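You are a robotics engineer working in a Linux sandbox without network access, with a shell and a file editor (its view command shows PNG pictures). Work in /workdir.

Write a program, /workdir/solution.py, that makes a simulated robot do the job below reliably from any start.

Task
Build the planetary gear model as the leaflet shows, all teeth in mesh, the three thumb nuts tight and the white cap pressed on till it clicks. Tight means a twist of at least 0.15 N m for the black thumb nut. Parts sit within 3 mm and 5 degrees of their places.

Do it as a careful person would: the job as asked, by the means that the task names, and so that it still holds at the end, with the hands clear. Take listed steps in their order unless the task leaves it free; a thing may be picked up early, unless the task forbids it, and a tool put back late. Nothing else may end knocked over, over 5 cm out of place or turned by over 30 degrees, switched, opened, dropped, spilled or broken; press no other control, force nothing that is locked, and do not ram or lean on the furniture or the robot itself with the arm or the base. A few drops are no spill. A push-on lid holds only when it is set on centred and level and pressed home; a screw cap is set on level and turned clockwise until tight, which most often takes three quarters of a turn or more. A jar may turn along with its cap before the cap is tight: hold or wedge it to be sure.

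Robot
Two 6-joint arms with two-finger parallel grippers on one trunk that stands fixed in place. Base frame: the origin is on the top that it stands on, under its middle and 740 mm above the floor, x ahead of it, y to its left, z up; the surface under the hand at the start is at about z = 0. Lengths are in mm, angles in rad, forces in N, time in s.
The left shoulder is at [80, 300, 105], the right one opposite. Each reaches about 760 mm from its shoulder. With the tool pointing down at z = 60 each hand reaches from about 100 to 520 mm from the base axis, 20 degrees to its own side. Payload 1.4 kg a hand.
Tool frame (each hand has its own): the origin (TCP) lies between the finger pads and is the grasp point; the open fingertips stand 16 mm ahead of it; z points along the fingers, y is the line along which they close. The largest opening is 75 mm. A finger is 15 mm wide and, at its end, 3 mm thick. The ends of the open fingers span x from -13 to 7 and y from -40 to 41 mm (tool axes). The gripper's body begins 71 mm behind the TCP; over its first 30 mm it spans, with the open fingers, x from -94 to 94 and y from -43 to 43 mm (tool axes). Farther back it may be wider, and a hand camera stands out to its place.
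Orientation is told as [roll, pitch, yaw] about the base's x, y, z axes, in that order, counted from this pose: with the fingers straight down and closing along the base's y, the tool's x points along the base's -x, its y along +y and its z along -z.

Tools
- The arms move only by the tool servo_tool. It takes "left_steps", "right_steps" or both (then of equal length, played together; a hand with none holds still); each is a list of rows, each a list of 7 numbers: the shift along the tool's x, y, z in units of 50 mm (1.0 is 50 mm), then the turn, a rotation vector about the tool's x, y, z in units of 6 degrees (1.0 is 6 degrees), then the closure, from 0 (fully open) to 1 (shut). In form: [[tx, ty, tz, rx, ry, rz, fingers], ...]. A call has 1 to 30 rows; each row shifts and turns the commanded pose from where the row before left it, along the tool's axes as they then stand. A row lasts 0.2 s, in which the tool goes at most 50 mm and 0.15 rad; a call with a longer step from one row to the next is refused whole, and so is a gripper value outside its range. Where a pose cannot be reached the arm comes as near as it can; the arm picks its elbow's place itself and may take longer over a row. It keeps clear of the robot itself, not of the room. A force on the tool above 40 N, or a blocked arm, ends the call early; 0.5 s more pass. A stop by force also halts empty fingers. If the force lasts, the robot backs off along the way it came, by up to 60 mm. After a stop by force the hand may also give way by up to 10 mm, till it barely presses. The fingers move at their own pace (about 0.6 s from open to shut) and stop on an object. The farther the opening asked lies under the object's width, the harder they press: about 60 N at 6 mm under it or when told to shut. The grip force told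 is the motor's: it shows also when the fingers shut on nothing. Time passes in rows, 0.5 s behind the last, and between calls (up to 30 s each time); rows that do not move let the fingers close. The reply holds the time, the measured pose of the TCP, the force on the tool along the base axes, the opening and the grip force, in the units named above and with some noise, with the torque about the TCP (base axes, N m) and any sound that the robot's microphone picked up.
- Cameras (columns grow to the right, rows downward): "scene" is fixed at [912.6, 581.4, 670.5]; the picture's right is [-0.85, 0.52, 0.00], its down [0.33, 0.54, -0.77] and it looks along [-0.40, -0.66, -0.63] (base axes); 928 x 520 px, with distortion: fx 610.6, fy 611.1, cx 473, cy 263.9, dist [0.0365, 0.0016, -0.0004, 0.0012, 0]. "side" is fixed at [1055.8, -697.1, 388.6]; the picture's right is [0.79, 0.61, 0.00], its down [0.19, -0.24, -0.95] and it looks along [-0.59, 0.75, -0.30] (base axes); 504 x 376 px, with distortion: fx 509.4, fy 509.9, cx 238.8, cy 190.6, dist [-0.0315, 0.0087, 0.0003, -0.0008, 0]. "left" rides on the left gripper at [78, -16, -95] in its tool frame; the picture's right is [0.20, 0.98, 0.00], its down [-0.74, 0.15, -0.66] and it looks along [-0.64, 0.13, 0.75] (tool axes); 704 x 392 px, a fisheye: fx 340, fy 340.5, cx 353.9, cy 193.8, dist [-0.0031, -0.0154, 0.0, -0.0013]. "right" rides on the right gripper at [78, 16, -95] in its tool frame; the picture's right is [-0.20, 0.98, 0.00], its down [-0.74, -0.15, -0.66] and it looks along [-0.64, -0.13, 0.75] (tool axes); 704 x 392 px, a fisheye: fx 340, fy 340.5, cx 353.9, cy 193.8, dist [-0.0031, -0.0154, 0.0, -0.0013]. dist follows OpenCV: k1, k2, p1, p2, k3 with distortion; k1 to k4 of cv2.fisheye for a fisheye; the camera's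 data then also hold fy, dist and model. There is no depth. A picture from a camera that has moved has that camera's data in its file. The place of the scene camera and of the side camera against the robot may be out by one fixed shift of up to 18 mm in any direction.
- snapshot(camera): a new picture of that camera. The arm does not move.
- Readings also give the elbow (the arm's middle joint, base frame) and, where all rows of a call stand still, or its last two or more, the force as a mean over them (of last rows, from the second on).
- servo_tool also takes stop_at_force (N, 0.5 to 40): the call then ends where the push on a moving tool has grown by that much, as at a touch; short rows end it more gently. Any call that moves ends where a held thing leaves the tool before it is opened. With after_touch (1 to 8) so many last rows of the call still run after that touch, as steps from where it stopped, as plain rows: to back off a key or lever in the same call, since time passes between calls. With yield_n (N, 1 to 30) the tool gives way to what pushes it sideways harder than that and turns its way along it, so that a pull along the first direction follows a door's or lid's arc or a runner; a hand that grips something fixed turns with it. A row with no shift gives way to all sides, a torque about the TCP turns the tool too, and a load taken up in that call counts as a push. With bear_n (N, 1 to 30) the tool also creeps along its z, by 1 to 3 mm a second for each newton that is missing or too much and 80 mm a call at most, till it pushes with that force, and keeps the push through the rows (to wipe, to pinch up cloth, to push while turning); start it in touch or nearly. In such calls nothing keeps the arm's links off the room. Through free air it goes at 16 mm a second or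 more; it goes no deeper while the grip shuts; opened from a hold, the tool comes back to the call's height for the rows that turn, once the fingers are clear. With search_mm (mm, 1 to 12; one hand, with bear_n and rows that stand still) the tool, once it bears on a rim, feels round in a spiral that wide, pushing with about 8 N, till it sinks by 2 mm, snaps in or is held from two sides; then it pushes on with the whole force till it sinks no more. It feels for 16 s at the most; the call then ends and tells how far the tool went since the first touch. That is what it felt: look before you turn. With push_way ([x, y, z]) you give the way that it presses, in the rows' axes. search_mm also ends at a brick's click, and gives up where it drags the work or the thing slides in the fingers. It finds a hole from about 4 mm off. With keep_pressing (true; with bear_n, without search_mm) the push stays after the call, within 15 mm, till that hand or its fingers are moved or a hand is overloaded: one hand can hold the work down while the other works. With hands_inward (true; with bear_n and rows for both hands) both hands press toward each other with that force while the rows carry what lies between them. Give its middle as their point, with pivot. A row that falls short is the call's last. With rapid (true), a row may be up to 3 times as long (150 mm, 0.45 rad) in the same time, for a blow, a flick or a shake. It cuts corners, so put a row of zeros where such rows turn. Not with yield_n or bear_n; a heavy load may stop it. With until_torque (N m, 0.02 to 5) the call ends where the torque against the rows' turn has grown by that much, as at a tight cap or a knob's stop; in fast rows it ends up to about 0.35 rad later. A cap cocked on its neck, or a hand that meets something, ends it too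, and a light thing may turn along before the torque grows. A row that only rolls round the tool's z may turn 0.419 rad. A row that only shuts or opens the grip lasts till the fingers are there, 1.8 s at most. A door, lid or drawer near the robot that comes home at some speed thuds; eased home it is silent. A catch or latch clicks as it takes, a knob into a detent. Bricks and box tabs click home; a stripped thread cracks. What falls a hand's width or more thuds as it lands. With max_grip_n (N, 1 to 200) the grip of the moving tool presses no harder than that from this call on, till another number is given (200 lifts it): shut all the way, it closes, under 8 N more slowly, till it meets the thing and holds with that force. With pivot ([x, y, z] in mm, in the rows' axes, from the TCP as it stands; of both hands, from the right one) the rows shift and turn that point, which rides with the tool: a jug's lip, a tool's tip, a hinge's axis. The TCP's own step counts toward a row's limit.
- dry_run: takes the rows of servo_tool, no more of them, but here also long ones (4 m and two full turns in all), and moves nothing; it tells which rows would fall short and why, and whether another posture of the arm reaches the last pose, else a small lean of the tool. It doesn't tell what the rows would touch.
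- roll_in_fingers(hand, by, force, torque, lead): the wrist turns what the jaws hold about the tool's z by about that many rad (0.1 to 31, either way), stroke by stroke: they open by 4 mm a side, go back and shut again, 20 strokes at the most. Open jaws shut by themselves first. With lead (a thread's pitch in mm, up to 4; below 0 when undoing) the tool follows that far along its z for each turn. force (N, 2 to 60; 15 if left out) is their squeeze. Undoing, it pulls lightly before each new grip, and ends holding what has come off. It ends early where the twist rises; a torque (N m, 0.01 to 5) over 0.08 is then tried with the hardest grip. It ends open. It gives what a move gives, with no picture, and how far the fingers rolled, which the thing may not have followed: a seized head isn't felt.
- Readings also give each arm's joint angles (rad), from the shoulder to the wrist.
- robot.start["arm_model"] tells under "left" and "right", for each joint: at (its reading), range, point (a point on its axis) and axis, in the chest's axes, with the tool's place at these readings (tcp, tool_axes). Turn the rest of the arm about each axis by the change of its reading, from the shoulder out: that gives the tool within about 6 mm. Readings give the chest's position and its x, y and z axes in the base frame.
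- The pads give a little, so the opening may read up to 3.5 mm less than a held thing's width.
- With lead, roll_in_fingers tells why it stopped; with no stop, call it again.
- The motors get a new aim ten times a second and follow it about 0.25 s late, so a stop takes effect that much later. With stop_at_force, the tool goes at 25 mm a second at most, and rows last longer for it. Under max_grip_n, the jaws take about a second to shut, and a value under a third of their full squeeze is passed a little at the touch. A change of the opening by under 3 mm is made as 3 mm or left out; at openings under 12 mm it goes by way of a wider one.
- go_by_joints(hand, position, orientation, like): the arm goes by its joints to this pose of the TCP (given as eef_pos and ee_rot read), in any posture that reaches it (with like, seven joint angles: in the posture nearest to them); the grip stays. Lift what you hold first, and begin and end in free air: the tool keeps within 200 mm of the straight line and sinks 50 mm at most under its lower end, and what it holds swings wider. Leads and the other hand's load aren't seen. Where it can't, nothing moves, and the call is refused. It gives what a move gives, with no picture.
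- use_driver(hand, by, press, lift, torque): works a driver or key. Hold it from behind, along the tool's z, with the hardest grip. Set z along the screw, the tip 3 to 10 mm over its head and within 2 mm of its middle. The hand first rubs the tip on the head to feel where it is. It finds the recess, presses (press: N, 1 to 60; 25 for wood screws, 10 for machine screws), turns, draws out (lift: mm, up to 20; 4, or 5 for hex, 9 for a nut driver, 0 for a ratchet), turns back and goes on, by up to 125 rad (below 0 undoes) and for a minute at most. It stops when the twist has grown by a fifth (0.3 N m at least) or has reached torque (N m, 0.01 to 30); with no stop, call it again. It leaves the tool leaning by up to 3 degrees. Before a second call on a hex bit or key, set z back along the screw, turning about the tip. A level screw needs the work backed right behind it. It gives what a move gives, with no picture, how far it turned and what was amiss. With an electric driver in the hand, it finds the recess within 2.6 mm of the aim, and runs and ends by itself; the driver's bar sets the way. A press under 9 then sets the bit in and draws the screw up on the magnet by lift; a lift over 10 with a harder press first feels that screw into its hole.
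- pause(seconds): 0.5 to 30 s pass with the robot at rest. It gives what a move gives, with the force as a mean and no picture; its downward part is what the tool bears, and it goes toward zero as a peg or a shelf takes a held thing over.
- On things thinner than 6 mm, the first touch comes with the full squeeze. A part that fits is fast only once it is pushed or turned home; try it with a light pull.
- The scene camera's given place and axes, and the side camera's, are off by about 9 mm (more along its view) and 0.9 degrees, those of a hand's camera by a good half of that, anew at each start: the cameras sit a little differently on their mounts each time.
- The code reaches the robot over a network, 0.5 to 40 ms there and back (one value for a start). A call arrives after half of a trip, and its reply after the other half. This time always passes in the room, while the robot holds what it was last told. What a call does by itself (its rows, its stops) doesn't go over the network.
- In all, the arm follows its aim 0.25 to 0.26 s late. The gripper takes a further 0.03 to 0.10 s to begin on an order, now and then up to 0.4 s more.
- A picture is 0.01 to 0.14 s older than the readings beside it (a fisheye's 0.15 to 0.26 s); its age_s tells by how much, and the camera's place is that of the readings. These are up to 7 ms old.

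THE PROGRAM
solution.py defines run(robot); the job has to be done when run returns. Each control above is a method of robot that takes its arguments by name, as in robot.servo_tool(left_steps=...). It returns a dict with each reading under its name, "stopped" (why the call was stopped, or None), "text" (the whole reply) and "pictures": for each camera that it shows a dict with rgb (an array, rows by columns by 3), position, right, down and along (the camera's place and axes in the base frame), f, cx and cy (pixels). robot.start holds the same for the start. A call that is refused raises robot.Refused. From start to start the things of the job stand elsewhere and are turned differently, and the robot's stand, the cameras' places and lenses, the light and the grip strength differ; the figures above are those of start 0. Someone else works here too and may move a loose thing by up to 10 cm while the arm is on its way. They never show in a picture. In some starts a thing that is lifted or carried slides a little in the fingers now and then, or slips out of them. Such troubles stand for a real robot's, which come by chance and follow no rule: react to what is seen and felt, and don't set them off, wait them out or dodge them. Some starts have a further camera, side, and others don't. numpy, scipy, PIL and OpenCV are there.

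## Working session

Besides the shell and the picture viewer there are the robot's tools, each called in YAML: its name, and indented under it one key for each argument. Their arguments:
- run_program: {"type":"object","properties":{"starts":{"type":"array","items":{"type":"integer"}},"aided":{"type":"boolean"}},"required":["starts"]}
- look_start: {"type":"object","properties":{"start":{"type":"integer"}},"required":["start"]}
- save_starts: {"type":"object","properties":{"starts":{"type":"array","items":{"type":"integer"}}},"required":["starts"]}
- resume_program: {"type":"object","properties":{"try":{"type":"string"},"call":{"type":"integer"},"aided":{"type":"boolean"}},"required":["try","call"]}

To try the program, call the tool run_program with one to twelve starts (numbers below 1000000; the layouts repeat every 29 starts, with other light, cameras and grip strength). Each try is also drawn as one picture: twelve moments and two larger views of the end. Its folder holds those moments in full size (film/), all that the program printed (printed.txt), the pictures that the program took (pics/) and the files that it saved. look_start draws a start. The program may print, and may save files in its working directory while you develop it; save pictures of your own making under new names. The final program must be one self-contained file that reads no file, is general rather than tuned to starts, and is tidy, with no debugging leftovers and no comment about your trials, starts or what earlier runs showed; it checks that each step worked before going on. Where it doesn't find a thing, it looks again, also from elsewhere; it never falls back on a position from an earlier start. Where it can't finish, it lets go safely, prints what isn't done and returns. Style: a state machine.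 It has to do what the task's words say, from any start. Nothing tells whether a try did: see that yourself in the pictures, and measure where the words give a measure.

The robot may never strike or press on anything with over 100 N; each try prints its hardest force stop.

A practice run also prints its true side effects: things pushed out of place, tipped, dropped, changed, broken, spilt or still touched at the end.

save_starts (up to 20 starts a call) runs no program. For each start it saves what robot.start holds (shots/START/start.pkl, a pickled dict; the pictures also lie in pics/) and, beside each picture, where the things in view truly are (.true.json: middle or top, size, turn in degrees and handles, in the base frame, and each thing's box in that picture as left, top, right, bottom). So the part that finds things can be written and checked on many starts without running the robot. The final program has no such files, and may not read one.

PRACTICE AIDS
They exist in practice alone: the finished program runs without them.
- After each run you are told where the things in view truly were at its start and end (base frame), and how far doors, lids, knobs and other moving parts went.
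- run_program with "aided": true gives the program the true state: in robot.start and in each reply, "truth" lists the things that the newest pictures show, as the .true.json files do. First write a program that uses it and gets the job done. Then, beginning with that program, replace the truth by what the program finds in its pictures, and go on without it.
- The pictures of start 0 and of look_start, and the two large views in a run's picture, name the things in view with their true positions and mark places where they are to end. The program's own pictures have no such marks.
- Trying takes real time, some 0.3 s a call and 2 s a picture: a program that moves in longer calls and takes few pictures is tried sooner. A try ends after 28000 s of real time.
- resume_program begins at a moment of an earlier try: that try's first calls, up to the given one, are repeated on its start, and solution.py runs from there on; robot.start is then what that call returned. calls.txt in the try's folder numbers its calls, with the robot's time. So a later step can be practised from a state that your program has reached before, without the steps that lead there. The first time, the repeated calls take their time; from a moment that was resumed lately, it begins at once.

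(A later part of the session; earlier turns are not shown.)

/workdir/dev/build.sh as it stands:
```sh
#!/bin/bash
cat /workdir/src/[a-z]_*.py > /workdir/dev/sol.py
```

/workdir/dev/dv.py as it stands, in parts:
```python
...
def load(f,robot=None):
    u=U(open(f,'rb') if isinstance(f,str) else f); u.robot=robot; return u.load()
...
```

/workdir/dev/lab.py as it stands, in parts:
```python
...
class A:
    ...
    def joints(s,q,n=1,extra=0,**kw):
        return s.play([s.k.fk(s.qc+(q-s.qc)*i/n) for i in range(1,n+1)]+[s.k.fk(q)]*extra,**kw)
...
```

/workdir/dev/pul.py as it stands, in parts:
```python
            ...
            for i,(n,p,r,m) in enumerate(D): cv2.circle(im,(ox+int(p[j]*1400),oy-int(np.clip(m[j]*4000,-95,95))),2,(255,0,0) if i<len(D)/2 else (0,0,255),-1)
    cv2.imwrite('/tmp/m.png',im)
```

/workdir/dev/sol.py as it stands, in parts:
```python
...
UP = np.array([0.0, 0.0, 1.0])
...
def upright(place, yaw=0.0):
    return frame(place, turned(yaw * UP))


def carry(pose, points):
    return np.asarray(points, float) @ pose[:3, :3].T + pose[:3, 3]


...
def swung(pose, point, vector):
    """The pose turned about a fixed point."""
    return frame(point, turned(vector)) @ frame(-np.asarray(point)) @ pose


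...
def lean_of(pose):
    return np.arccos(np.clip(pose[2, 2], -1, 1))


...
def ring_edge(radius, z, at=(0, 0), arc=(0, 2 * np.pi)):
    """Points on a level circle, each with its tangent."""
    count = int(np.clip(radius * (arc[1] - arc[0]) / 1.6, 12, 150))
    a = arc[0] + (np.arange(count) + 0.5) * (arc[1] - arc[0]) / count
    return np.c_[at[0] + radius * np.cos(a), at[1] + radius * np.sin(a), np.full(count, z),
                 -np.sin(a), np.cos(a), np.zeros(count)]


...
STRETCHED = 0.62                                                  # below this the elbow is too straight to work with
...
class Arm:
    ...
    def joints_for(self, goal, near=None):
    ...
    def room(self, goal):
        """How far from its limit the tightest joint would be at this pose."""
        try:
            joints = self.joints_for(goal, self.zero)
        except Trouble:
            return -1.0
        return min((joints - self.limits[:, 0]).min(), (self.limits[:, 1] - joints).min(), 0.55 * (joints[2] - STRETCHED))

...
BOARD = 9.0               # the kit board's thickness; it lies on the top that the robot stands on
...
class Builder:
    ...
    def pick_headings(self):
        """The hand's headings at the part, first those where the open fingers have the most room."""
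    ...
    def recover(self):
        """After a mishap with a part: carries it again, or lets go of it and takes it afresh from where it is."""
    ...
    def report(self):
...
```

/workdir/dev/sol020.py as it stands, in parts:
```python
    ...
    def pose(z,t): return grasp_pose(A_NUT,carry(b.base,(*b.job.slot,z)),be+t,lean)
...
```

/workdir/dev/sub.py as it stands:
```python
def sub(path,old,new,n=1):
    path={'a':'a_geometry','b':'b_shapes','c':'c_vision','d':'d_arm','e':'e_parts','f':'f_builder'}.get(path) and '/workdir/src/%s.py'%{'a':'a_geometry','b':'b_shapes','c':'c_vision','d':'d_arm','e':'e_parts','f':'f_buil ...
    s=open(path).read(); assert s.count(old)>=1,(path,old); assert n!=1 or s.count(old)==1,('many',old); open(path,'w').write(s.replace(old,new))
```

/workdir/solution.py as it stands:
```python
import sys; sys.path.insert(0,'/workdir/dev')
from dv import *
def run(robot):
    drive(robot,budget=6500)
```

```bash
cd /workdir; python3 - <<'E'
import sys; sys.path.insert(0,'/workdir/dev')
from sub import sub
sub('a','''def lean_of(pose):
    return np.arccos(np.clip(pose[2, 2], -1, 1))


''','')
sub('b','''for s in (1, -1)], 45), 45, [ring_edge(78, 0)])''','''for s in (1, -1)], 45), 45,
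             [ring_edge(78, 0)])''')
sub('d','''        return min((joints - self.limits[:, 0]).min(), (self.limits[:, 1] - joints).min(), 0.55 * (joints[2] - STRETCHED))
''','''        return min(*joints - self.limits[:, 0], *self.limits[:, 1] - joints, 0.55 * (joints[2] - STRETCHED))
''')
sub('d','''            path.append(self.joints_for(swung(self.tool, middle, -share * angle * UP), path[-1] if path else self.joints))
''','''            pose = swung(self.tool, middle, -share * angle * UP)
            path.append(self.joints_for(pose, path[-1] if path else self.joints))
''')
sub('f','''            self.places = [upright((*self.plate[:2, 3] + (x, y), BOARD)) for y in (-330, -170, 170, 330) for x in (-50, 90)]
''','''            self.places = [upright((*self.plate[:2, 3] + (x, y), BOARD))
                           for y in (-330, -170, 170, 330) for x in (-50, 90)]
''')
sub('f','''            fingers = carry(upright(self.spot[:3, 3], heading), part.hold + np.outer((1, -1), (0, part.width / 2 + 13, 0)))
''','''            sides = np.outer((1, -1), (0, part.width / 2 + 13, 0))
            fingers = carry(upright(self.spot[:3, 3], heading), part.hold + sides)
''')
sub('f','''    """Each state is a method that returns the next state."""
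''','''    """The state machine. Each state is a method that returns the next state.

    survey, calibrate, take_stock; then for each part choose_job (look_round, change_arms), find_part,
    take_part, carry_part, line_up and pass_gate in turn, push_home (run_nut_down, tighten_nut) and
    let_go; at last tidy_up and report. A mishap with a part leads to recover.
    """
''')
sub('f','''        except (Trouble, self.robot.Refused) as trouble:
            print(f"{state.__name__}: {trouble}")''','''        except (Trouble, self.robot.Refused, np.linalg.LinAlgError) as trouble:
            print(f"{state.__name__}: {trouble}")''')
sub('f','''        self.steps[0].remove(job)
''','''        self.steps[0].remove(job)
        print(f"the {job.part.name} is in place")
''')
E
sh dev/build.sh; awk 'length>120' dev/sol.py | wc -l; python3 - <<'E'
import sys; sys.path.insert(0,'/workdir/dev')
from dv import *
n,name,B=load(sorted(glob.glob('/workdir/runs/026_start32/ck/*take_part*'))[3])
a=B.arm; j=a.joints_for(a.tool,a.zero)
print(a.room(a.tool),min((j-a.limits[:,0]).min(),(a.limits[:,1]-j).min(),0.55*(j[2]-STRETCHED)),B.pick_headings()[:2])
E
cp solution.py dev/wrapper.py; cp dev/sol.py solution.py; cp dev/sol.py dev/sol_027.py; wc solution.py; head -12 solution.py; rm -rf runs/00* runs/01*
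```

```text
0
0.05905328281542153 0.05905328281542153 [np.float64(-0.33019944562817766), np.float64(-0.5919988334273271)]
 1625  9994 81361 solution.py
"""Builds the planetary gear model in the leaflet's order.

The white base plate is the anchor: the fixed camera finds it and the loose parts, and each hand's
camera measures the plate and the held part in one picture, so the arms' errors drop out. A part is
lined up by sight over each pin or row of teeth, lowered, pushed home, let go and looked at.
"""
from itertools import product

import cv2
import numpy as np
from numpy.linalg import inv, norm
from scipy.spatial.transform import Rotation
```

run_program:
  starts: [40,41,42,43,44,45,46,47,48,49,50,51]

```text
start 40: the program ran to its end; ended at 1791 s after 1283 calls; force stops 0; side effects: none; picture: runs/027_start40/film.png
truly, at the start (base frame, mm): sealed bearing middle [555.0, 125.0, 13.0], turned 90.0 degrees; sealed bearing middle [555.0, -240.0, 13.0], turned 90.0 degrees; sealed bearing middle [555.0, -300.0, 13.0], turned 90.0 degrees; sealed bearing middle [555.0, -360.0, 13.0], turned 90.0 degrees; sun gear middle [375.0, 135.0, 39.0], turned 90.0 degrees; planet gear middle [370.0, -170.0, 18.0], turned 90.0 degrees; planet gear middle [455.0, -170.0, 18.0], turned 90.0 degrees; planet gear middle [540.0, -170.0, 18.0], turned 90.0 degrees; ring gear middle [415.0, -312.0, 19.0], turned 90.0 degrees; planet carrier middle [394.0, 275.0, 20.0], turned 90.0 degrees; hand wheel middle [470.0, 140.0, 16.0], turned 90.0 degrees; black thumb nut middle [555.0, 195.0, 16.0], turned 90.0 degrees; black thumb nut middle [555.0, 255.0, 16.0], turned 90.0 degrees; black thumb nut middle [555.0, 315.0, 16.0], turned 90.0 degrees;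 shaft cap middle [495.0, 235.0, 16.0], turned 90.0 degrees; gear model base middle [460.0, -20.0, 34.0], turned 90.0 degrees
truly, at the end (base frame, mm): sealed bearing middle [483.0, 20.0, 24.0], turned 80.0 degrees; sealed bearing middle [415.0, -20.0, 24.0], turned 121.0 degrees; sealed bearing middle [460.0, -19.0, 24.0], turned 125.0 degrees; sealed bearing middle [483.0, -59.0, 24.0], turned 127.0 degrees; sun gear middle [460.0, -20.0, 51.0], turned 44.0 degrees; planet gear middle [415.0, -19.0, 30.0], turned 111.0 degrees; planet gear middle [483.0, -58.0, 30.0], turned -151.0 degrees; planet gear middle [483.0, 20.0, 30.0], turned 159.0 degrees; ring gear middle [461.0, -19.0, 29.0], turned 137.0 degrees; planet carrier middle [449.0, -19.0, 42.0], turned 90.0 degrees; hand wheel middle [460.0, -20.0, 66.0], turned 43.0 degrees; black thumb nut middle [415.0, -19.0, 52.0], turned 40.0 degrees; black thumb nut middle [483.0, 19.0, 52.0], turned 47.0 degrees; black thumb nut middle [483.0, -59.0, 52.0], turned 36.0 degrees; shaft cap middle [460.0, -20.0, 80.0], turned 62.0 degrees
the bearing is in place
the bearing is in place
the bearing is in place
the bearing is in place
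the sun gear is in place
the planet gear is in place
the planet gear is in place
the planet gear is in place
the ring gear is in place
the carrier is in place
the thumb nut is in place
the thumb nut is in place
the thumb nut is in place
the hand wheel is in place
the white cap is in place
The model is built.

start 41: the program ran to its end; ended at 2103 s after 1491 calls; force stops 0; side effects: none; picture: runs/027_start41/film.png
truly, at the start (base frame, mm): sealed bearing middle [555.0, 125.0, 13.0], turned 90.0 degrees; sealed bearing middle [555.0, -240.0, 13.0], turned 90.0 degrees; sealed bearing middle [555.0, -300.0, 13.0], turned 90.0 degrees; sealed bearing middle [555.0, -360.0, 13.0], turned 90.0 degrees; sun gear middle [375.0, 135.0, 39.0], turned 90.0 degrees; planet gear middle [370.0, -170.0, 18.0], turned 90.0 degrees; planet gear middle [455.0, -170.0, 18.0], turned 90.0 degrees; planet gear middle [540.0, -170.0, 18.0], turned 90.0 degrees; ring gear middle [415.0, -312.0, 19.0], turned 90.0 degrees; planet carrier middle [394.0, 275.0, 20.0], turned 90.0 degrees; hand wheel middle [470.0, 140.0, 16.0], turned 90.0 degrees; black thumb nut middle [555.0, 195.0, 16.0], turned 90.0 degrees; black thumb nut middle [555.0, 255.0, 16.0], turned 90.0 degrees; black thumb nut middle [555.0, 315.0, 16.0], turned 90.0 degrees; shaft cap middle [495.0, 235.0, 16.0], turned 90.0 degrees; gear model base middle [460.0, -20.0, 34.0], turned 90.0 degrees
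truly, at the end (base frame, mm): sealed bearing middle [482.0, 19.0, 24.0], turned 77.0 degrees; sealed bearing middle [414.0, -20.0, 24.0], turned 120.0 degrees; sealed bearing middle [482.0, -59.0, 24.0], turned 120.0 degrees; sealed bearing middle [460.0, -20.0, 24.0], turned 130.0 degrees; sun gear middle [460.0, -20.0, 51.0], turned 53.0 degrees; planet gear middle [414.0, -20.0, 30.0], turned 103.0 degrees; planet gear middle [483.0, -59.0, 30.0], turned -159.0 degrees; planet gear middle [482.0, 19.0, 30.0], turned 152.0 degrees; ring gear middle [460.0, -19.0, 29.0], turned 135.0 degrees; planet carrier middle [449.0, -20.0, 42.0], turned 90.0 degrees; hand wheel middle [460.0, -20.0, 66.0], turned 54.0 degrees; black thumb nut middle [415.0, -20.0, 52.0], turned 45.0 degrees; black thumb nut middle [482.0, 19.0, 52.0], turned 48.0 degrees; black thumb nut middle [482.0, -59.0, 52.0], turned 32.0 degrees; shaft cap middle [460.0, -20.0, 80.0], turned 62.0 degrees
the bearing is in place
the bearing is in place
the bearing is in place
the bearing is in place
the sun gear is in place
the planet gear is in place
the planet gear is in place
the planet gear is in place
the ring gear is in place
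the carrier is in place
the thumb nut is in place
the thumb nut is in place
the thumb nut is in place
the hand wheel is in place
the white cap is in place
The model is built.

start 42: the program ran to its end; ended at 1945 s after 1393 calls; force stops 0; side effects: none; picture: runs/027_start42/film.png
truly, at the start (base frame, mm): sealed bearing middle [555.0, 125.0, 13.0], turned 90.0 degrees; sealed bearing middle [555.0, -240.0, 13.0], turned 90.0 degrees; sealed bearing middle [555.0, -300.0, 13.0], turned 90.0 degrees; sealed bearing middle [555.0, -360.0, 13.0], turned 90.0 degrees; sun gear middle [375.0, 135.0, 39.0], turned 90.0 degrees; planet gear middle [370.0, -170.0, 18.0], turned 90.0 degrees; planet gear middle [455.0, -170.0, 18.0], turned 90.0 degrees; planet gear middle [540.0, -170.0, 18.0], turned 90.0 degrees; ring gear middle [415.0, -312.0, 19.0], turned 90.0 degrees; planet carrier middle [394.0, 275.0, 20.0], turned 90.0 degrees; hand wheel middle [470.0, 140.0, 16.0], turned 90.0 degrees; black thumb nut middle [555.0, 195.0, 16.0], turned 90.0 degrees; black thumb nut middle [555.0, 255.0, 16.0], turned 90.0 degrees; black thumb nut middle [555.0, 315.0, 16.0], turned 90.0 degrees; shaft cap middle [495.0, 235.0, 16.0], turned 90.0 degrees; gear model base middle [460.0, -20.0, 34.0], turned 90.0 degrees
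truly, at the end (base frame, mm): sealed bearing middle [483.0, 19.0, 24.0], turned 76.0 degrees; sealed bearing middle [415.0, -19.0, 24.0], turned 121.0 degrees; sealed bearing middle [483.0, -59.0, 24.0], turned 123.0 degrees; sealed bearing middle [460.0, -20.0, 24.0], turned 131.0 degrees; sun gear middle [460.0, -20.0, 51.0], turned 19.0 degrees; planet gear middle [415.0, -19.0, 30.0], turned 159.0 degrees; planet gear middle [483.0, -59.0, 30.0], turned -102.0 degrees; planet gear middle [483.0, 19.0, 30.0], turned -128.0 degrees; ring gear middle [461.0, -19.0, 29.0], turned 153.0 degrees; planet carrier middle [449.0, -19.0, 42.0], turned 90.0 degrees; hand wheel middle [460.0, -20.0, 66.0], turned 79.0 degrees; black thumb nut middle [415.0, -20.0, 52.0], turned 42.0 degrees; black thumb nut middle [483.0, 19.0, 52.0], turned 31.0 degrees; black thumb nut middle [483.0, -59.0, 52.0], turned 32.0 degrees; shaft cap middle [461.0, -20.0, 80.0], turned 60.0 degrees
the bearing is in place
the bearing is in place
the bearing is in place
the bearing is in place
the sun gear is in place
the planet gear is in place
the planet gear is in place
the planet gear is in place
the ring gear is in place
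the carrier is in place
the thumb nut is in place
the thumb nut is in place
the thumb nut is in place
the hand wheel is in place
the white cap is in place
The model is built.

start 43: the program ran to its end; ended at 1904 s after 1357 calls; force stops 0; side effects: none; picture: runs/027_start43/film.png
truly, at the start (base frame, mm): sealed bearing middle [555.0, 125.0, 13.0], turned 90.0 degrees; sealed bearing middle [555.0, -240.0, 13.0], turned 90.0 degrees; sealed bearing middle [555.0, -300.0, 13.0], turned 90.0 degrees; sealed bearing middle [555.0, -360.0, 13.0], turned 90.0 degrees; sun gear middle [375.0, 135.0, 39.0], turned 90.0 degrees; planet gear middle [370.0, -170.0, 18.0], turned 90.0 degrees; planet gear middle [455.0, -170.0, 18.0], turned 90.0 degrees; planet gear middle [540.0, -170.0, 18.0], turned 90.0 degrees; ring gear middle [415.0, -312.0, 19.0], turned 90.0 degrees; planet carrier middle [394.0, 275.0, 20.0], turned 90.0 degrees; hand wheel middle [470.0, 140.0, 16.0], turned 90.0 degrees; black thumb nut middle [555.0, 195.0, 16.0], turned 90.0 degrees; black thumb nut middle [555.0, 255.0, 16.0], turned 90.0 degrees; black thumb nut middle [555.0, 315.0, 16.0], turned 90.0 degrees; shaft cap middle [495.0, 235.0, 16.0], turned 90.0 degrees; gear model base middle [460.0, -20.0, 34.0], turned 90.0 degrees
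truly, at the end (base frame, mm): sealed bearing middle [483.0, 19.0, 24.0], turned 75.0 degrees; sealed bearing middle [415.0, -20.0, 24.0], turned 118.0 degrees; sealed bearing middle [483.0, -59.0, 24.0], turned 120.0 degrees; sealed bearing middle [460.0, -20.0, 24.0], turned 121.0 degrees; sun gear middle [460.0, -20.0, 51.0], turned 30.0 degrees; planet gear middle [415.0, -20.0, 30.0], turned 125.0 degrees; planet gear middle [483.0, -59.0, 30.0], turned -160.0 degrees; planet gear middle [483.0, 19.0, 30.0], turned 173.0 degrees; ring gear middle [461.0, -20.0, 29.0], turned 142.0 degrees; planet carrier middle [448.0, -20.0, 42.0], turned 90.0 degrees; hand wheel middle [460.0, -20.0, 66.0], turned 90.0 degrees; black thumb nut middle [415.0, -20.0, 52.0], turned 48.0 degrees; black thumb nut middle [483.0, 19.0, 52.0], turned 44.0 degrees; black thumb nut middle [482.0, -59.0, 52.0], turned 26.0 degrees; shaft cap middle [460.0, -20.0, 80.0], turned 60.0 degrees
the bearing is in place
the bearing is in place
the bearing is in place
the bearing is in place
the sun gear is in place
the planet gear is in place
the planet gear is in place
the planet gear is in place
the ring gear is in place
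the carrier is in place
the thumb nut is in place
the thumb nut is in place
the thumb nut is in place
the hand wheel is in place
the white cap is in place
The model is built.

start 44: the program ran to its end; ended at 1949 s after 1406 calls; force stops 0; side effects: none; picture: runs/027_start44/film.png
truly, at the start (base frame, mm): sealed bearing middle [555.0, 125.0, 13.0], turned 90.0 degrees; sealed bearing middle [555.0, -240.0, 13.0], turned 90.0 degrees; sealed bearing middle [555.0, -300.0, 13.0], turned 90.0 degrees; sealed bearing middle [555.0, -360.0, 13.0], turned 90.0 degrees; sun gear middle [375.0, 135.0, 39.0], turned 90.0 degrees; planet gear middle [370.0, -170.0, 18.0], turned 90.0 degrees; planet gear middle [455.0, -170.0, 18.0], turned 90.0 degrees; planet gear middle [540.0, -170.0, 18.0], turned 90.0 degrees; ring gear middle [415.0, -312.0, 19.0], turned 90.0 degrees; planet carrier middle [394.0, 275.0, 20.0], turned 90.0 degrees; hand wheel middle [470.0, 140.0, 16.0], turned 90.0 degrees; black thumb nut middle [555.0, 195.0, 16.0], turned 90.0 degrees; black thumb nut middle [555.0, 255.0, 16.0], turned 90.0 degrees; black thumb nut middle [555.0, 315.0, 16.0], turned 90.0 degrees; shaft cap middle [495.0, 235.0, 16.0], turned 90.0 degrees; gear model base middle [460.0, -20.0, 34.0], turned 90.0 degrees
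truly, at the end (base frame, mm): sealed bearing middle [482.0, 19.0, 24.0], turned 76.0 degrees; sealed bearing middle [415.0, -20.0, 24.0], turned 120.0 degrees; sealed bearing middle [483.0, -59.0, 24.0], turned 125.0 degrees; sealed bearing middle [460.0, -20.0, 24.0], turned 131.0 degrees; sun gear middle [460.0, -20.0, 51.0], turned -1.0 degrees; planet gear middle [415.0, -20.0, 30.0], turned 156.0 degrees; planet gear middle [483.0, -59.0, 30.0], turned -105.0 degrees; planet gear middle [483.0, 19.0, 30.0], turned -156.0 degrees; ring gear middle [461.0, -20.0, 29.0], turned 152.0 degrees; planet carrier middle [448.0, -20.0, 42.0], turned 90.0 degrees; hand wheel middle [460.0, -20.0, 66.0], turned 59.0 degrees; black thumb nut middle [415.0, -20.0, 52.0], turned 39.0 degrees; black thumb nut middle [482.0, 19.0, 52.0], turned 45.0 degrees; black thumb nut middle [482.0, -59.0, 52.0], turned 25.0 degrees; shaft cap middle [460.0, -20.0, 80.0], turned 60.0 degrees
the bearing is in place
the bearing is in place
the bearing is in place
the bearing is in place
the sun gear is in place
the planet gear is in place
the planet gear is in place
the planet gear is in place
the ring gear is in place
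the carrier is in place
the thumb nut is in place
the thumb nut is in place
the thumb nut is in place
the hand wheel is in place
the white cap is in place
The model is built.

start 45: the program ran to its end; ended at 1758 s after 1277 calls; force stops 0; side effects: none; picture: runs/027_start45/film.png
truly, at the start (base frame, mm): sealed bearing middle [555.0, 125.0, 13.0], turned 90.0 degrees; sealed bearing middle [555.0, -240.0, 13.0], turned 90.0 degrees; sealed bearing middle [555.0, -300.0, 13.0], turned 90.0 degrees; sealed bearing middle [555.0, -360.0, 13.0], turned 90.0 degrees; sun gear middle [375.0, 135.0, 39.0], turned 90.0 degrees; planet gear middle [370.0, -170.0, 18.0], turned 90.0 degrees; planet gear middle [455.0, -170.0, 18.0], turned 90.0 degrees; planet gear middle [540.0, -170.0, 18.0], turned 90.0 degrees; ring gear middle [415.0, -312.0, 19.0], turned 90.0 degrees; planet carrier middle [394.0, 275.0, 20.0], turned 90.0 degrees; hand wheel middle [470.0, 140.0, 16.0], turned 90.0 degrees; black thumb nut middle [555.0, 195.0, 16.0], turned 90.0 degrees; black thumb nut middle [555.0, 255.0, 16.0], turned 90.0 degrees; black thumb nut middle [555.0, 315.0, 16.0], turned 90.0 degrees; shaft cap middle [495.0, 235.0, 16.0], turned 90.0 degrees; gear model base middle [460.0, -20.0, 34.0], turned 90.0 degrees
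truly, at the end (base frame, mm): sealed bearing middle [483.0, 19.0, 24.0], turned 76.0 degrees; sealed bearing middle [415.0, -20.0, 24.0], turned 123.0 degrees; sealed bearing middle [483.0, -59.0, 24.0], turned 121.0 degrees; sealed bearing middle [460.0, -20.0, 24.0], turned 133.0 degrees; sun gear middle [460.0, -20.0, 51.0], turned 56.0 degrees; planet gear middle [415.0, -20.0, 30.0], turned 99.0 degrees; planet gear middle [483.0, -59.0, 30.0], turned -164.0 degrees; planet gear middle [483.0, 19.0, 30.0], turned 145.0 degrees; ring gear middle [461.0, -20.0, 29.0], turned 132.0 degrees; planet carrier middle [449.0, -20.0, 42.0], turned 90.0 degrees; hand wheel middle [460.0, -20.0, 66.0], turned 56.0 degrees; black thumb nut middle [415.0, -20.0, 52.0], turned 47.0 degrees; black thumb nut middle [483.0, 19.0, 52.0], turned 47.0 degrees; black thumb nut middle [483.0, -59.0, 52.0], turned 32.0 degrees; shaft cap middle [460.0, -20.0, 80.0], turned 61.0 degrees
the bearing is in place
the bearing is in place
the bearing is in place
the bearing is in place
the sun gear is in place
the planet gear is in place
the planet gear is in place
the planet gear is in place
the ring gear is in place
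the carrier is in place
the thumb nut is in place
the thumb nut is in place
the thumb nut is in place
the hand wheel is in place
the white cap is in place
The model is built.

start 46: the program ran to its end; ended at 2073 s after 1474 calls; force stops 0; side effects: none; picture: runs/027_start46/film.png
truly, at the start (base frame, mm): sealed bearing middle [555.0, 125.0, 13.0], turned 90.0 degrees; sealed bearing middle [555.0, -240.0, 13.0], turned 90.0 degrees; sealed bearing middle [555.0, -300.0, 13.0], turned 90.0 degrees; sealed bearing middle [555.0, -360.0, 13.0], turned 90.0 degrees; sun gear middle [375.0, 135.0, 39.0], turned 90.0 degrees; planet gear middle [370.0, -170.0, 18.0], turned 90.0 degrees; planet gear middle [455.0, -170.0, 18.0], turned 90.0 degrees; planet gear middle [540.0, -170.0, 18.0], turned 90.0 degrees; ring gear middle [415.0, -312.0, 19.0], turned 90.0 degrees; planet carrier middle [394.0, 275.0, 20.0], turned 90.0 degrees; hand wheel middle [470.0, 140.0, 16.0], turned 90.0 degrees; black thumb nut middle [555.0, 195.0, 16.0], turned 90.0 degrees; black thumb nut middle [555.0, 255.0, 16.0], turned 90.0 degrees; black thumb nut middle [555.0, 315.0, 16.0], turned 90.0 degrees; shaft cap middle [495.0, 235.0, 16.0], turned 90.0 degrees; gear model base middle [460.0, -20.0, 34.0], turned 90.0 degrees
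truly, at the end (base frame, mm): sealed bearing middle [483.0, 20.0, 24.0], turned 76.0 degrees; sealed bearing middle [416.0, -19.0, 24.0], turned 119.0 degrees; sealed bearing middle [461.0, -19.0, 24.0], turned 90.0 degrees; sealed bearing middle [483.0, -59.0, 24.0], turned 128.0 degrees; sun gear middle [461.0, -19.0, 51.0], turned 58.0 degrees; planet gear middle [416.0, -19.0, 30.0], turned 98.0 degrees; planet gear middle [483.0, -59.0, 30.0], turned -165.0 degrees; planet gear middle [483.0, 20.0, 30.0], turned 146.0 degrees; ring gear middle [461.0, -19.0, 29.0], turned 133.0 degrees; planet carrier middle [449.0, -19.0, 42.0], turned 90.0 degrees; hand wheel middle [461.0, -19.0, 66.0], turned 58.0 degrees; black thumb nut middle [415.0, -19.0, 52.0], turned 44.0 degrees; black thumb nut middle [483.0, 19.0, 52.0], turned 45.0 degrees; black thumb nut middle [483.0, -58.0, 52.0], turned 28.0 degrees; shaft cap middle [461.0, -19.0, 80.0], turned 62.0 degrees
the bearing is in place
the bearing is in place
the bearing is in place
the bearing is in place
the sun gear is in place
the planet gear is in place
the planet gear is in place
the planet gear is in place
the ring gear is in place
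the carrier is in place
the thumb nut is in place
the thumb nut is in place
the thumb nut is in place
the hand wheel is in place
the white cap is in place
The model is built.

start 47: the program ran to its end; ended at 1891 s after 1347 calls; force stops 0; side effects: none; picture: runs/027_start47/film.png
truly, at the start (base frame, mm): sealed bearing middle [555.0, 125.0, 13.0], turned 90.0 degrees; sealed bearing middle [555.0, -240.0, 13.0], turned 90.0 degrees; sealed bearing middle [555.0, -300.0, 13.0], turned 90.0 degrees; sealed bearing middle [555.0, -360.0, 13.0], turned 90.0 degrees; sun gear middle [375.0, 135.0, 39.0], turned 90.0 degrees; planet gear middle [370.0, -170.0, 18.0], turned 90.0 degrees; planet gear middle [455.0, -170.0, 18.0], turned 90.0 degrees; planet gear middle [540.0, -170.0, 18.0], turned 90.0 degrees; ring gear middle [415.0, -312.0, 19.0], turned 90.0 degrees; planet carrier middle [394.0, 275.0, 20.0], turned 90.0 degrees; hand wheel middle [470.0, 140.0, 16.0], turned 90.0 degrees; black thumb nut middle [555.0, 195.0, 16.0], turned 90.0 degrees; black thumb nut middle [555.0, 255.0, 16.0], turned 90.0 degrees; black thumb nut middle [555.0, 315.0, 16.0], turned 90.0 degrees; shaft cap middle [495.0, 235.0, 16.0], turned 90.0 degrees; gear model base middle [460.0, -20.0, 34.0], turned 90.0 degrees
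truly, at the end (base frame, mm): sealed bearing middle [483.0, 19.0, 24.0], turned 75.0 degrees; sealed bearing middle [415.0, -19.0, 24.0], turned 121.0 degrees; sealed bearing middle [483.0, -59.0, 24.0], turned 121.0 degrees; sealed bearing middle [460.0, -19.0, 24.0], turned 133.0 degrees; sun gear middle [460.0, -19.0, 51.0], turned 46.0 degrees; planet gear middle [483.0, 19.0, 30.0], turned 158.0 degrees; planet gear middle [415.0, -20.0, 30.0], turned 111.0 degrees; planet gear middle [483.0, -59.0, 30.0], turned -152.0 degrees; ring gear middle [461.0, -19.0, 29.0], turned 129.0 degrees; planet carrier middle [449.0, -19.0, 42.0], turned 90.0 degrees; hand wheel middle [461.0, -20.0, 66.0], turned 46.0 degrees; black thumb nut middle [415.0, -20.0, 52.0], turned 41.0 degrees; black thumb nut middle [483.0, 19.0, 52.0], turned 46.0 degrees; black thumb nut middle [483.0, -59.0, 52.0], turned 32.0 degrees; shaft cap middle [460.0, -19.0, 80.0], turned 61.0 degrees
truly, parts that move: teal box left front ear turns from 90 (shut) to 0 (open) degrees: -0 at the start, -0 to -0 on the way, -0 at the end; teal box right front ear turns from 90 (shut) to 0 (open) degrees: -0 at the start, -0 to -0 on the way, -0 at the end
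the bearing is in place
the bearing is in place
the bearing is in place
the bearing is in place
the sun gear is in place
the planet gear is in place
the planet gear is in place
the planet gear is in place
the ring gear is in place
the carrier is in place
the thumb nut is in place
the thumb nut is in place
the thumb nut is in place
the hand wheel is in place
the white cap is in place
The model is built.

start 48: the program ran to its end; ended at 1792 s after 1246 calls; force stops 0; side effects: none; picture: runs/027_start48/film.png
truly, at the start (base frame, mm): sealed bearing middle [555.0, 125.0, 13.0], turned 90.0 degrees; sealed bearing middle [555.0, -240.0, 13.0], turned 90.0 degrees; sealed bearing middle [555.0, -300.0, 13.0], turned 90.0 degrees; sealed bearing middle [555.0, -360.0, 13.0], turned 90.0 degrees; sun gear middle [375.0, 135.0, 39.0], turned 90.0 degrees; planet gear middle [370.0, -170.0, 18.0], turned 90.0 degrees; planet gear middle [455.0, -170.0, 18.0], turned 90.0 degrees; planet gear middle [540.0, -170.0, 18.0], turned 90.0 degrees; ring gear middle [415.0, -312.0, 19.0], turned 90.0 degrees; planet carrier middle [394.0, 275.0, 20.0], turned 90.0 degrees; hand wheel middle [470.0, 140.0, 16.0], turned 90.0 degrees; black thumb nut middle [555.0, 195.0, 16.0], turned 90.0 degrees; black thumb nut middle [555.0, 255.0, 16.0], turned 90.0 degrees; black thumb nut middle [555.0, 315.0, 16.0], turned 90.0 degrees; shaft cap middle [495.0, 235.0, 16.0], turned 90.0 degrees; gear model base middle [460.0, -20.0, 34.0], turned 90.0 degrees
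truly, at the end (base frame, mm): sealed bearing middle [483.0, 19.0, 24.0], turned 78.0 degrees; sealed bearing middle [415.0, -20.0, 24.0], turned 121.0 degrees; sealed bearing middle [482.0, -59.0, 24.0], turned 119.0 degrees; sealed bearing middle [460.0, -20.0, 24.0], turned 133.0 degrees; sun gear middle [460.0, -20.0, 51.0], turned 61.0 degrees; planet gear middle [415.0, -20.0, 30.0], turned 96.0 degrees; planet gear middle [483.0, 19.0, 30.0], turned 143.0 degrees; planet gear middle [483.0, -59.0, 30.0], turned -168.0 degrees; ring gear middle [461.0, -20.0, 29.0], turned 132.0 degrees; planet carrier middle [449.0, -20.0, 42.0], turned 90.0 degrees; hand wheel middle [460.0, -20.0, 66.0], turned 60.0 degrees; black thumb nut middle [415.0, -20.0, 52.0], turned 42.0 degrees; black thumb nut middle [482.0, 19.0, 52.0], turned 44.0 degrees; black thumb nut middle [482.0, -59.0, 52.0], turned 29.0 degrees; shaft cap middle [460.0, -20.0, 80.0], turned 64.0 degrees
the bearing is in place
the bearing is in place
the bearing is in place
the bearing is in place
the sun gear is in place
the planet gear is in place
the planet gear is in place
the planet gear is in place
carry_part: the right arm was stopped: stopped in row 4 (right hand): the held thing left the tool; the commanded pose is now the measured one
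the ring gear is in place
the carrier is in place
the thumb nut is in place
the thumb nut is in place
the thumb nut is in place
the hand wheel is in place
the white cap is in place
The model is built.

start 49: the program ran to its end; ended at 1927 s after 1340 calls; force stops 0; side effects: none; picture: runs/027_start49/film.png
truly, at the start (base frame, mm): sealed bearing middle [555.0, 125.0, 13.0], turned 90.0 degrees; sealed bearing middle [555.0, -240.0, 13.0], turned 90.0 degrees; sealed bearing middle [555.0, -300.0, 13.0], turned 90.0 degrees; sealed bearing middle [555.0, -360.0, 13.0], turned 90.0 degrees; sun gear middle [375.0, 135.0, 39.0], turned 90.0 degrees; planet gear middle [370.0, -170.0, 18.0], turned 90.0 degrees; planet gear middle [455.0, -170.0, 18.0], turned 90.0 degrees; planet gear middle [540.0, -170.0, 18.0], turned 90.0 degrees; ring gear middle [415.0, -312.0, 19.0], turned 90.0 degrees; planet carrier middle [394.0, 275.0, 20.0], turned 90.0 degrees; hand wheel middle [470.0, 140.0, 16.0], turned 90.0 degrees; black thumb nut middle [555.0, 195.0, 16.0], turned 90.0 degrees; black thumb nut middle [555.0, 255.0, 16.0], turned 90.0 degrees; black thumb nut middle [555.0, 315.0, 16.0], turned 90.0 degrees; shaft cap middle [495.0, 235.0, 16.0], turned 90.0 degrees; gear model base middle [460.0, -20.0, 34.0], turned 90.0 degrees
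truly, at the end (base frame, mm): sealed bearing middle [483.0, 19.0, 24.0], turned 77.0 degrees; sealed bearing middle [415.0, -20.0, 24.0], turned 117.0 degrees; sealed bearing middle [460.0, -20.0, 24.0], turned 123.0 degrees; sealed bearing middle [483.0, -59.0, 24.0], turned 124.0 degrees; sun gear middle [460.0, -20.0, 51.0], turned 51.0 degrees; planet gear middle [415.0, -20.0, 30.0], turned 105.0 degrees; planet gear middle [483.0, -59.0, 30.0], turned -159.0 degrees; planet gear middle [483.0, 19.0, 30.0], turned 151.0 degrees; ring gear middle [461.0, -20.0, 29.0], turned 135.0 degrees; planet carrier middle [449.0, -20.0, 42.0], turned 90.0 degrees; hand wheel middle [461.0, -20.0, 66.0], turned 51.0 degrees; black thumb nut middle [415.0, -20.0, 52.0], turned 42.0 degrees; black thumb nut middle [482.0, -59.0, 52.0], turned 38.0 degrees; black thumb nut middle [483.0, 19.0, 52.0], turned 37.0 degrees; shaft cap middle [461.0, -20.0, 80.0], turned 61.0 degrees
the bearing is in place
the bearing is in place
the bearing is in place
the bearing is in place
the sun gear is in place
the planet gear is in place
the planet gear is in place
the planet gear is in place
the ring gear is in place
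the carrier is in place
the thumb nut is in place
the thumb nut is in place
the thumb nut is in place
the hand wheel is in place
the white cap is in place
The model is built.

start 50: the program ran to its end; ended at 1798 s after 1271 calls; force stops 0; side effects: none; picture: runs/027_start50/film.png
truly, at the start (base frame, mm): sealed bearing middle [555.0, 125.0, 13.0], turned 90.0 degrees; sealed bearing middle [555.0, -240.0, 13.0], turned 90.0 degrees; sealed bearing middle [555.0, -300.0, 13.0], turned 90.0 degrees; sealed bearing middle [555.0, -360.0, 13.0], turned 90.0 degrees; sun gear middle [375.0, 135.0, 39.0], turned 90.0 degrees; planet gear middle [370.0, -170.0, 18.0], turned 90.0 degrees; planet gear middle [455.0, -170.0, 18.0], turned 90.0 degrees; planet gear middle [540.0, -170.0, 18.0], turned 90.0 degrees; ring gear middle [415.0, -312.0, 19.0], turned 90.0 degrees; planet carrier middle [394.0, 275.0, 20.0], turned 90.0 degrees; hand wheel middle [470.0, 140.0, 16.0], turned 90.0 degrees; black thumb nut middle [555.0, 195.0, 16.0], turned 90.0 degrees; black thumb nut middle [555.0, 255.0, 16.0], turned 90.0 degrees; black thumb nut middle [555.0, 315.0, 16.0], turned 90.0 degrees; shaft cap middle [495.0, 235.0, 16.0], turned 90.0 degrees; gear model base middle [460.0, -20.0, 34.0], turned 90.0 degrees
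truly, at the end (base frame, mm): sealed bearing middle [483.0, 19.0, 24.0], turned 76.0 degrees; sealed bearing middle [416.0, -20.0, 24.0], turned 120.0 degrees; sealed bearing middle [460.0, -20.0, 24.0], turned 124.0 degrees; sealed bearing middle [483.0, -59.0, 24.0], turned 126.0 degrees; sun gear middle [461.0, -20.0, 51.0], turned 4.0 degrees; planet gear middle [484.0, 19.0, 30.0], turned -163.0 degrees; planet gear middle [483.0, -59.0, 30.0], turned -113.0 degrees; planet gear middle [415.0, -19.0, 30.0], turned 150.0 degrees; ring gear middle [461.0, -20.0, 29.0], turned 150.0 degrees; planet carrier middle [449.0, -19.0, 42.0], turned 90.0 degrees; hand wheel middle [461.0, -20.0, 66.0], turned 64.0 degrees; black thumb nut middle [415.0, -20.0, 52.0], turned 44.0 degrees; black thumb nut middle [483.0, 19.0, 52.0], turned 45.0 degrees; black thumb nut middle [483.0, -59.0, 52.0], turned 36.0 degrees; shaft cap middle [461.0, -20.0, 80.0], turned 65.0 degrees
the bearing is in place
the bearing is in place
the bearing is in place
the bearing is in place
the sun gear is in place
the planet gear is in place
the planet gear is in place
the planet gear is in place
the ring gear is in place
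the carrier is in place
the thumb nut is in place
the thumb nut is in place
the thumb nut is in place
the hand wheel is in place
the white cap is in place
The model is built.

start 51: the program ran to its end; ended at 1755 s after 1234 calls; force stops 0; side effects: none; picture: runs/027_start51/film.png
truly, at the start (base frame, mm): sealed bearing middle [555.0, 125.0, 13.0], turned 90.0 degrees; sealed bearing middle [555.0, -240.0, 13.0], turned 90.0 degrees; sealed bearing middle [555.0, -300.0, 13.0], turned 90.0 degrees; sealed bearing middle [555.0, -360.0, 13.0], turned 90.0 degrees; sun gear middle [375.0, 135.0, 39.0], turned 90.0 degrees; planet gear middle [370.0, -170.0, 18.0], turned 90.0 degrees; planet gear middle [455.0, -170.0, 18.0], turned 90.0 degrees; planet gear middle [540.0, -170.0, 18.0], turned 90.0 degrees; ring gear middle [415.0, -312.0, 19.0], turned 90.0 degrees; planet carrier middle [394.0, 275.0, 20.0], turned 90.0 degrees; hand wheel middle [470.0, 140.0, 16.0], turned 90.0 degrees; black thumb nut middle [555.0, 195.0, 16.0], turned 90.0 degrees; black thumb nut middle [555.0, 255.0, 16.0], turned 90.0 degrees; black thumb nut middle [555.0, 315.0, 16.0], turned 90.0 degrees; shaft cap middle [495.0, 235.0, 16.0], turned 90.0 degrees; gear model base middle [460.0, -20.0, 34.0], turned 90.0 degrees
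truly, at the end (base frame, mm): sealed bearing middle [483.0, 19.0, 24.0], turned 69.0 degrees; sealed bearing middle [415.0, -19.0, 24.0], turned 123.0 degrees; sealed bearing middle [483.0, -59.0, 24.0], turned 121.0 degrees; sealed bearing middle [460.0, -19.0, 24.0], turned 133.0 degrees; sun gear middle [461.0, -19.0, 51.0], turned 63.0 degrees; planet gear middle [483.0, 19.0, 30.0], turned 138.0 degrees; planet gear middle [415.0, -19.0, 30.0], turned 93.0 degrees; planet gear middle [483.0, -58.0, 30.0], turned -171.0 degrees; ring gear middle [461.0, -19.0, 29.0], turned 130.0 degrees; planet carrier middle [449.0, -19.0, 42.0], turned 90.0 degrees; hand wheel middle [461.0, -19.0, 66.0], turned 64.0 degrees; black thumb nut middle [415.0, -19.0, 52.0], turned 43.0 degrees; black thumb nut middle [483.0, 20.0, 52.0], turned 44.0 degrees; black thumb nut middle [483.0, -58.0, 52.0], turned 26.0 degrees; shaft cap middle [461.0, -19.0, 80.0], turned 61.0 degrees
the bearing is in place
the bearing is in place
the bearing is in place
the bearing is in place
the sun gear is in place
the planet gear is in place
the planet gear is in place
the planet gear is in place
the ring gear is in place
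the carrier is in place
the thumb nut is in place
the thumb nut is in place
the thumb nut is in place
the hand wheel is in place
the white cap is in place
The model is built.
```

```bash
cd /workdir; ls runs/027_start48 runs/027_start48/film | head -40 | tr '\n' ' '; echo; grep -n -m3 "until_torque\|torque" runs/027_start48/calls.txt | cut -c1-260; head -5 runs/027_start48/calls.txt | cut -c1-200; for s in runs/027*; do echo "$s $(grep -ci 'torque' $s/calls.txt) $(grep -ci 'blocked' $s/calls.txt) $(grep -ci 'snap\b' $s/calls.txt) $(grep -ci 'thud\|crack' $s/calls.txt)"; done
```

```text
runs/027_start48: calls.txt film film.png pics printed.txt solution.py  runs/027_start48/film: 00_0s.png 01_72s.png 02_188s.png 03_386s.png 04_483s.png 05_697s.png 06_800s.png 07_960s.png 08_1181s.png 09_1457s.png 10_1765s.png 11_1792s.png 
1 0.1 s snapshot
2 1.8 s go_by_joints
3 4.5 s servo_tool
4 5.6 s pause
5 5.6 s snapshot
runs/027_start40 0 0 0 0
runs/027_start41 0 0 0 0
runs/027_start42 0 0 0 0
runs/027_start43 0 0 0 0
runs/027_start44 0 0 0 0
runs/027_start45 0 0 0 0
runs/027_start46 0 0 0 0
runs/027_start47 0 0 0 0
runs/027_start48 0 0 0 0
runs/027_start49 0 0 0 0
runs/027_start50 0 0 0 0
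runs/027_start51 0 0 0 0
```

```bash
cd /workdir; python3 - <<'E'
import numpy as np
# true end yaws as reported by run_program: sun, three planets, ring, wheel
T={40:(44,(111,-151,159),137,43),41:(53,(103,-159,152),135,54),42:(19,(159,-102,-128),153,79),43:(30,(125,-160,173),142,90),
44:(-1,(156,-105,-156),152,59),45:(56,(99,-164,145),132,56),46:(58,(98,-165,146),133,58),47:(46,(158,111,-152),129,46),
48:(61,(96,143,-168),132,60),49:(51,(105,-159,151),135,51),50:(4,(-163,-113,150),150,64),51:(63,(138,93,-171),130,64)}
w=lambda a,p:(a+p/2)%p-p/2
for k,(s,P,r,wh) in T.items():
    P=np.array(P)-90; s-=90; r-=90; wh-=90
    print(k,'sun-planet phase error',w(P+s,24),'ring-planet',np.round(w(r-P/3-4,8),1),'wheel on hex',w(wh-s,60))
E
python3 - <<'E'
import cv2,glob,numpy as np
ims=[]
for s in sorted(glob.glob('/workdir/runs/027*')):
    f=sorted(glob.glob(s+'/film/*'))[-1]; im=cv2.imread(f); h,w=im.shape[:2]
    c=cv2.resize(im[int(h*.18):int(h*.78),int(w*.15):int(w*.72)],(480,284)); cv2.putText(c,s[-7:],(4,16),0,.55,(0,255,255),2); ims.append(c)
print(f,im.shape)
cv2.imwrite('/tmp/m.png',np.vstack([np.hstack(ims[i:i+4]) for i in (0,4,8)]))
E
```

```text
40 sun-planet phase error [-1.  1. -1.] ring-planet [-4.   3.3 -4. ] wheel on hex -1.0
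41 sun-planet phase error [0. 2. 1.] ring-planet [-3.3 -4.  -3.7] wheel on hex 1.0
42 sun-planet phase error [-2.  1. -1.] ring-planet [-4.   3.   3.7] wheel on hex 0.0
43 sun-planet phase error [-1.  2. -1.] ring-planet [-3.7  3.3 -3.7] wheel on hex 0.0
44 sun-planet phase error [-1.  2. -1.] ring-planet [-4.  3. -4.] wheel on hex 0.0
45 sun-planet phase error [-1.  0. -3.] ring-planet [3.  2.7 3.7] wheel on hex 0.0
46 sun-planet phase error [0. 1. 0.] ring-planet [-3.7 -4.  -3.7] wheel on hex 0.0
47 sun-planet phase error [0. 1. 2.] ring-planet [-3.7 -4.   3.7] wheel on hex 0.0
48 sun-planet phase error [1. 0. 1.] ring-planet [-4.  -3.7 -4. ] wheel on hex -1.0
49 sun-planet phase error [ 0.  0. -2.] ring-planet [-4.  -4.  -3.3] wheel on hex 0.0
50 sun-planet phase error [-3. -1. -2.] ring-planet [-3.7  3.7 -4. ] wheel on hex 0.0
51 sun-planet phase error [-3.  0.  0.] ring-planet [-4.  3.  3.] wheel on hex 1.0
/workdir/runs/027_start51/film/11_1755s.png (400, 640, 3)
```

View /tmp/m.png

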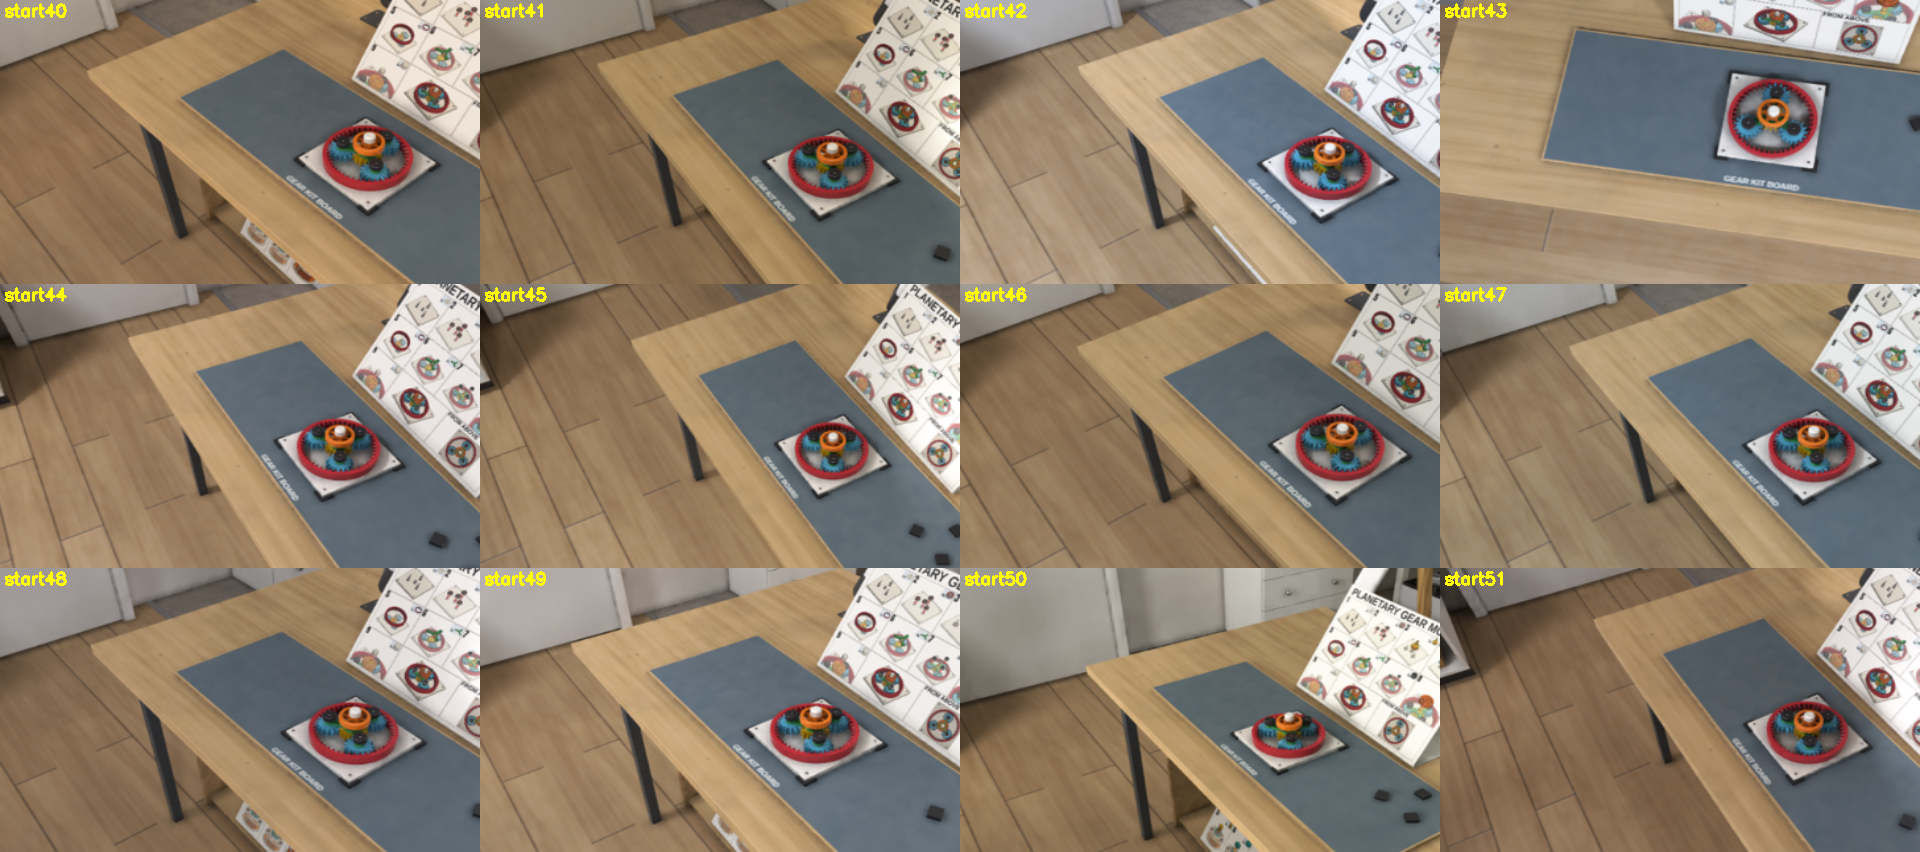

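```bash
cd /workdir; ls runs/027_start48/pics | wc -l; ls runs/027_start48/pics | sed -n '100,104p'; ls runs/026_start33/ck | grep -n "tighten\|choose_job" | tail -7; python3 - <<'E'
import cv2,glob,numpy as np,re
ims=[]
for st in (40,44,48,51):
    fs=sorted(glob.glob('/workdir/runs/027_start%d/pics/*right*.png'%st))
    im=cv2.imread(fs[-3]); print(fs[-3])
    ims.append(cv2.resize(im,None,fx=1.35,fy=1.35,interpolation=cv2.INTER_CUBIC))
cv2.imwrite('/tmp/m.png',np.vstack([np.hstack(ims[:2]),np.hstack(ims[2:])]))
E
```

```text
412
1237_left.png
1240_left.json
1240_left.png
1248_left.json
1248_left.png
124:0821_choose_job.pkl
133:0924_tighten_nut.pkl
135:0968_choose_job.pkl
144:1078_tighten_nut.pkl
146:1101_choose_job.pkl
155:1141_choose_job.pkl
164:1187_choose_job.pkl
/workdir/runs/027_start40/pics/695_right.png
/workdir/runs/027_start44/pics/647_right.png
/workdir/runs/027_start48/pics/638_right.png
/workdir/runs/027_start51/pics/644_right.png
```

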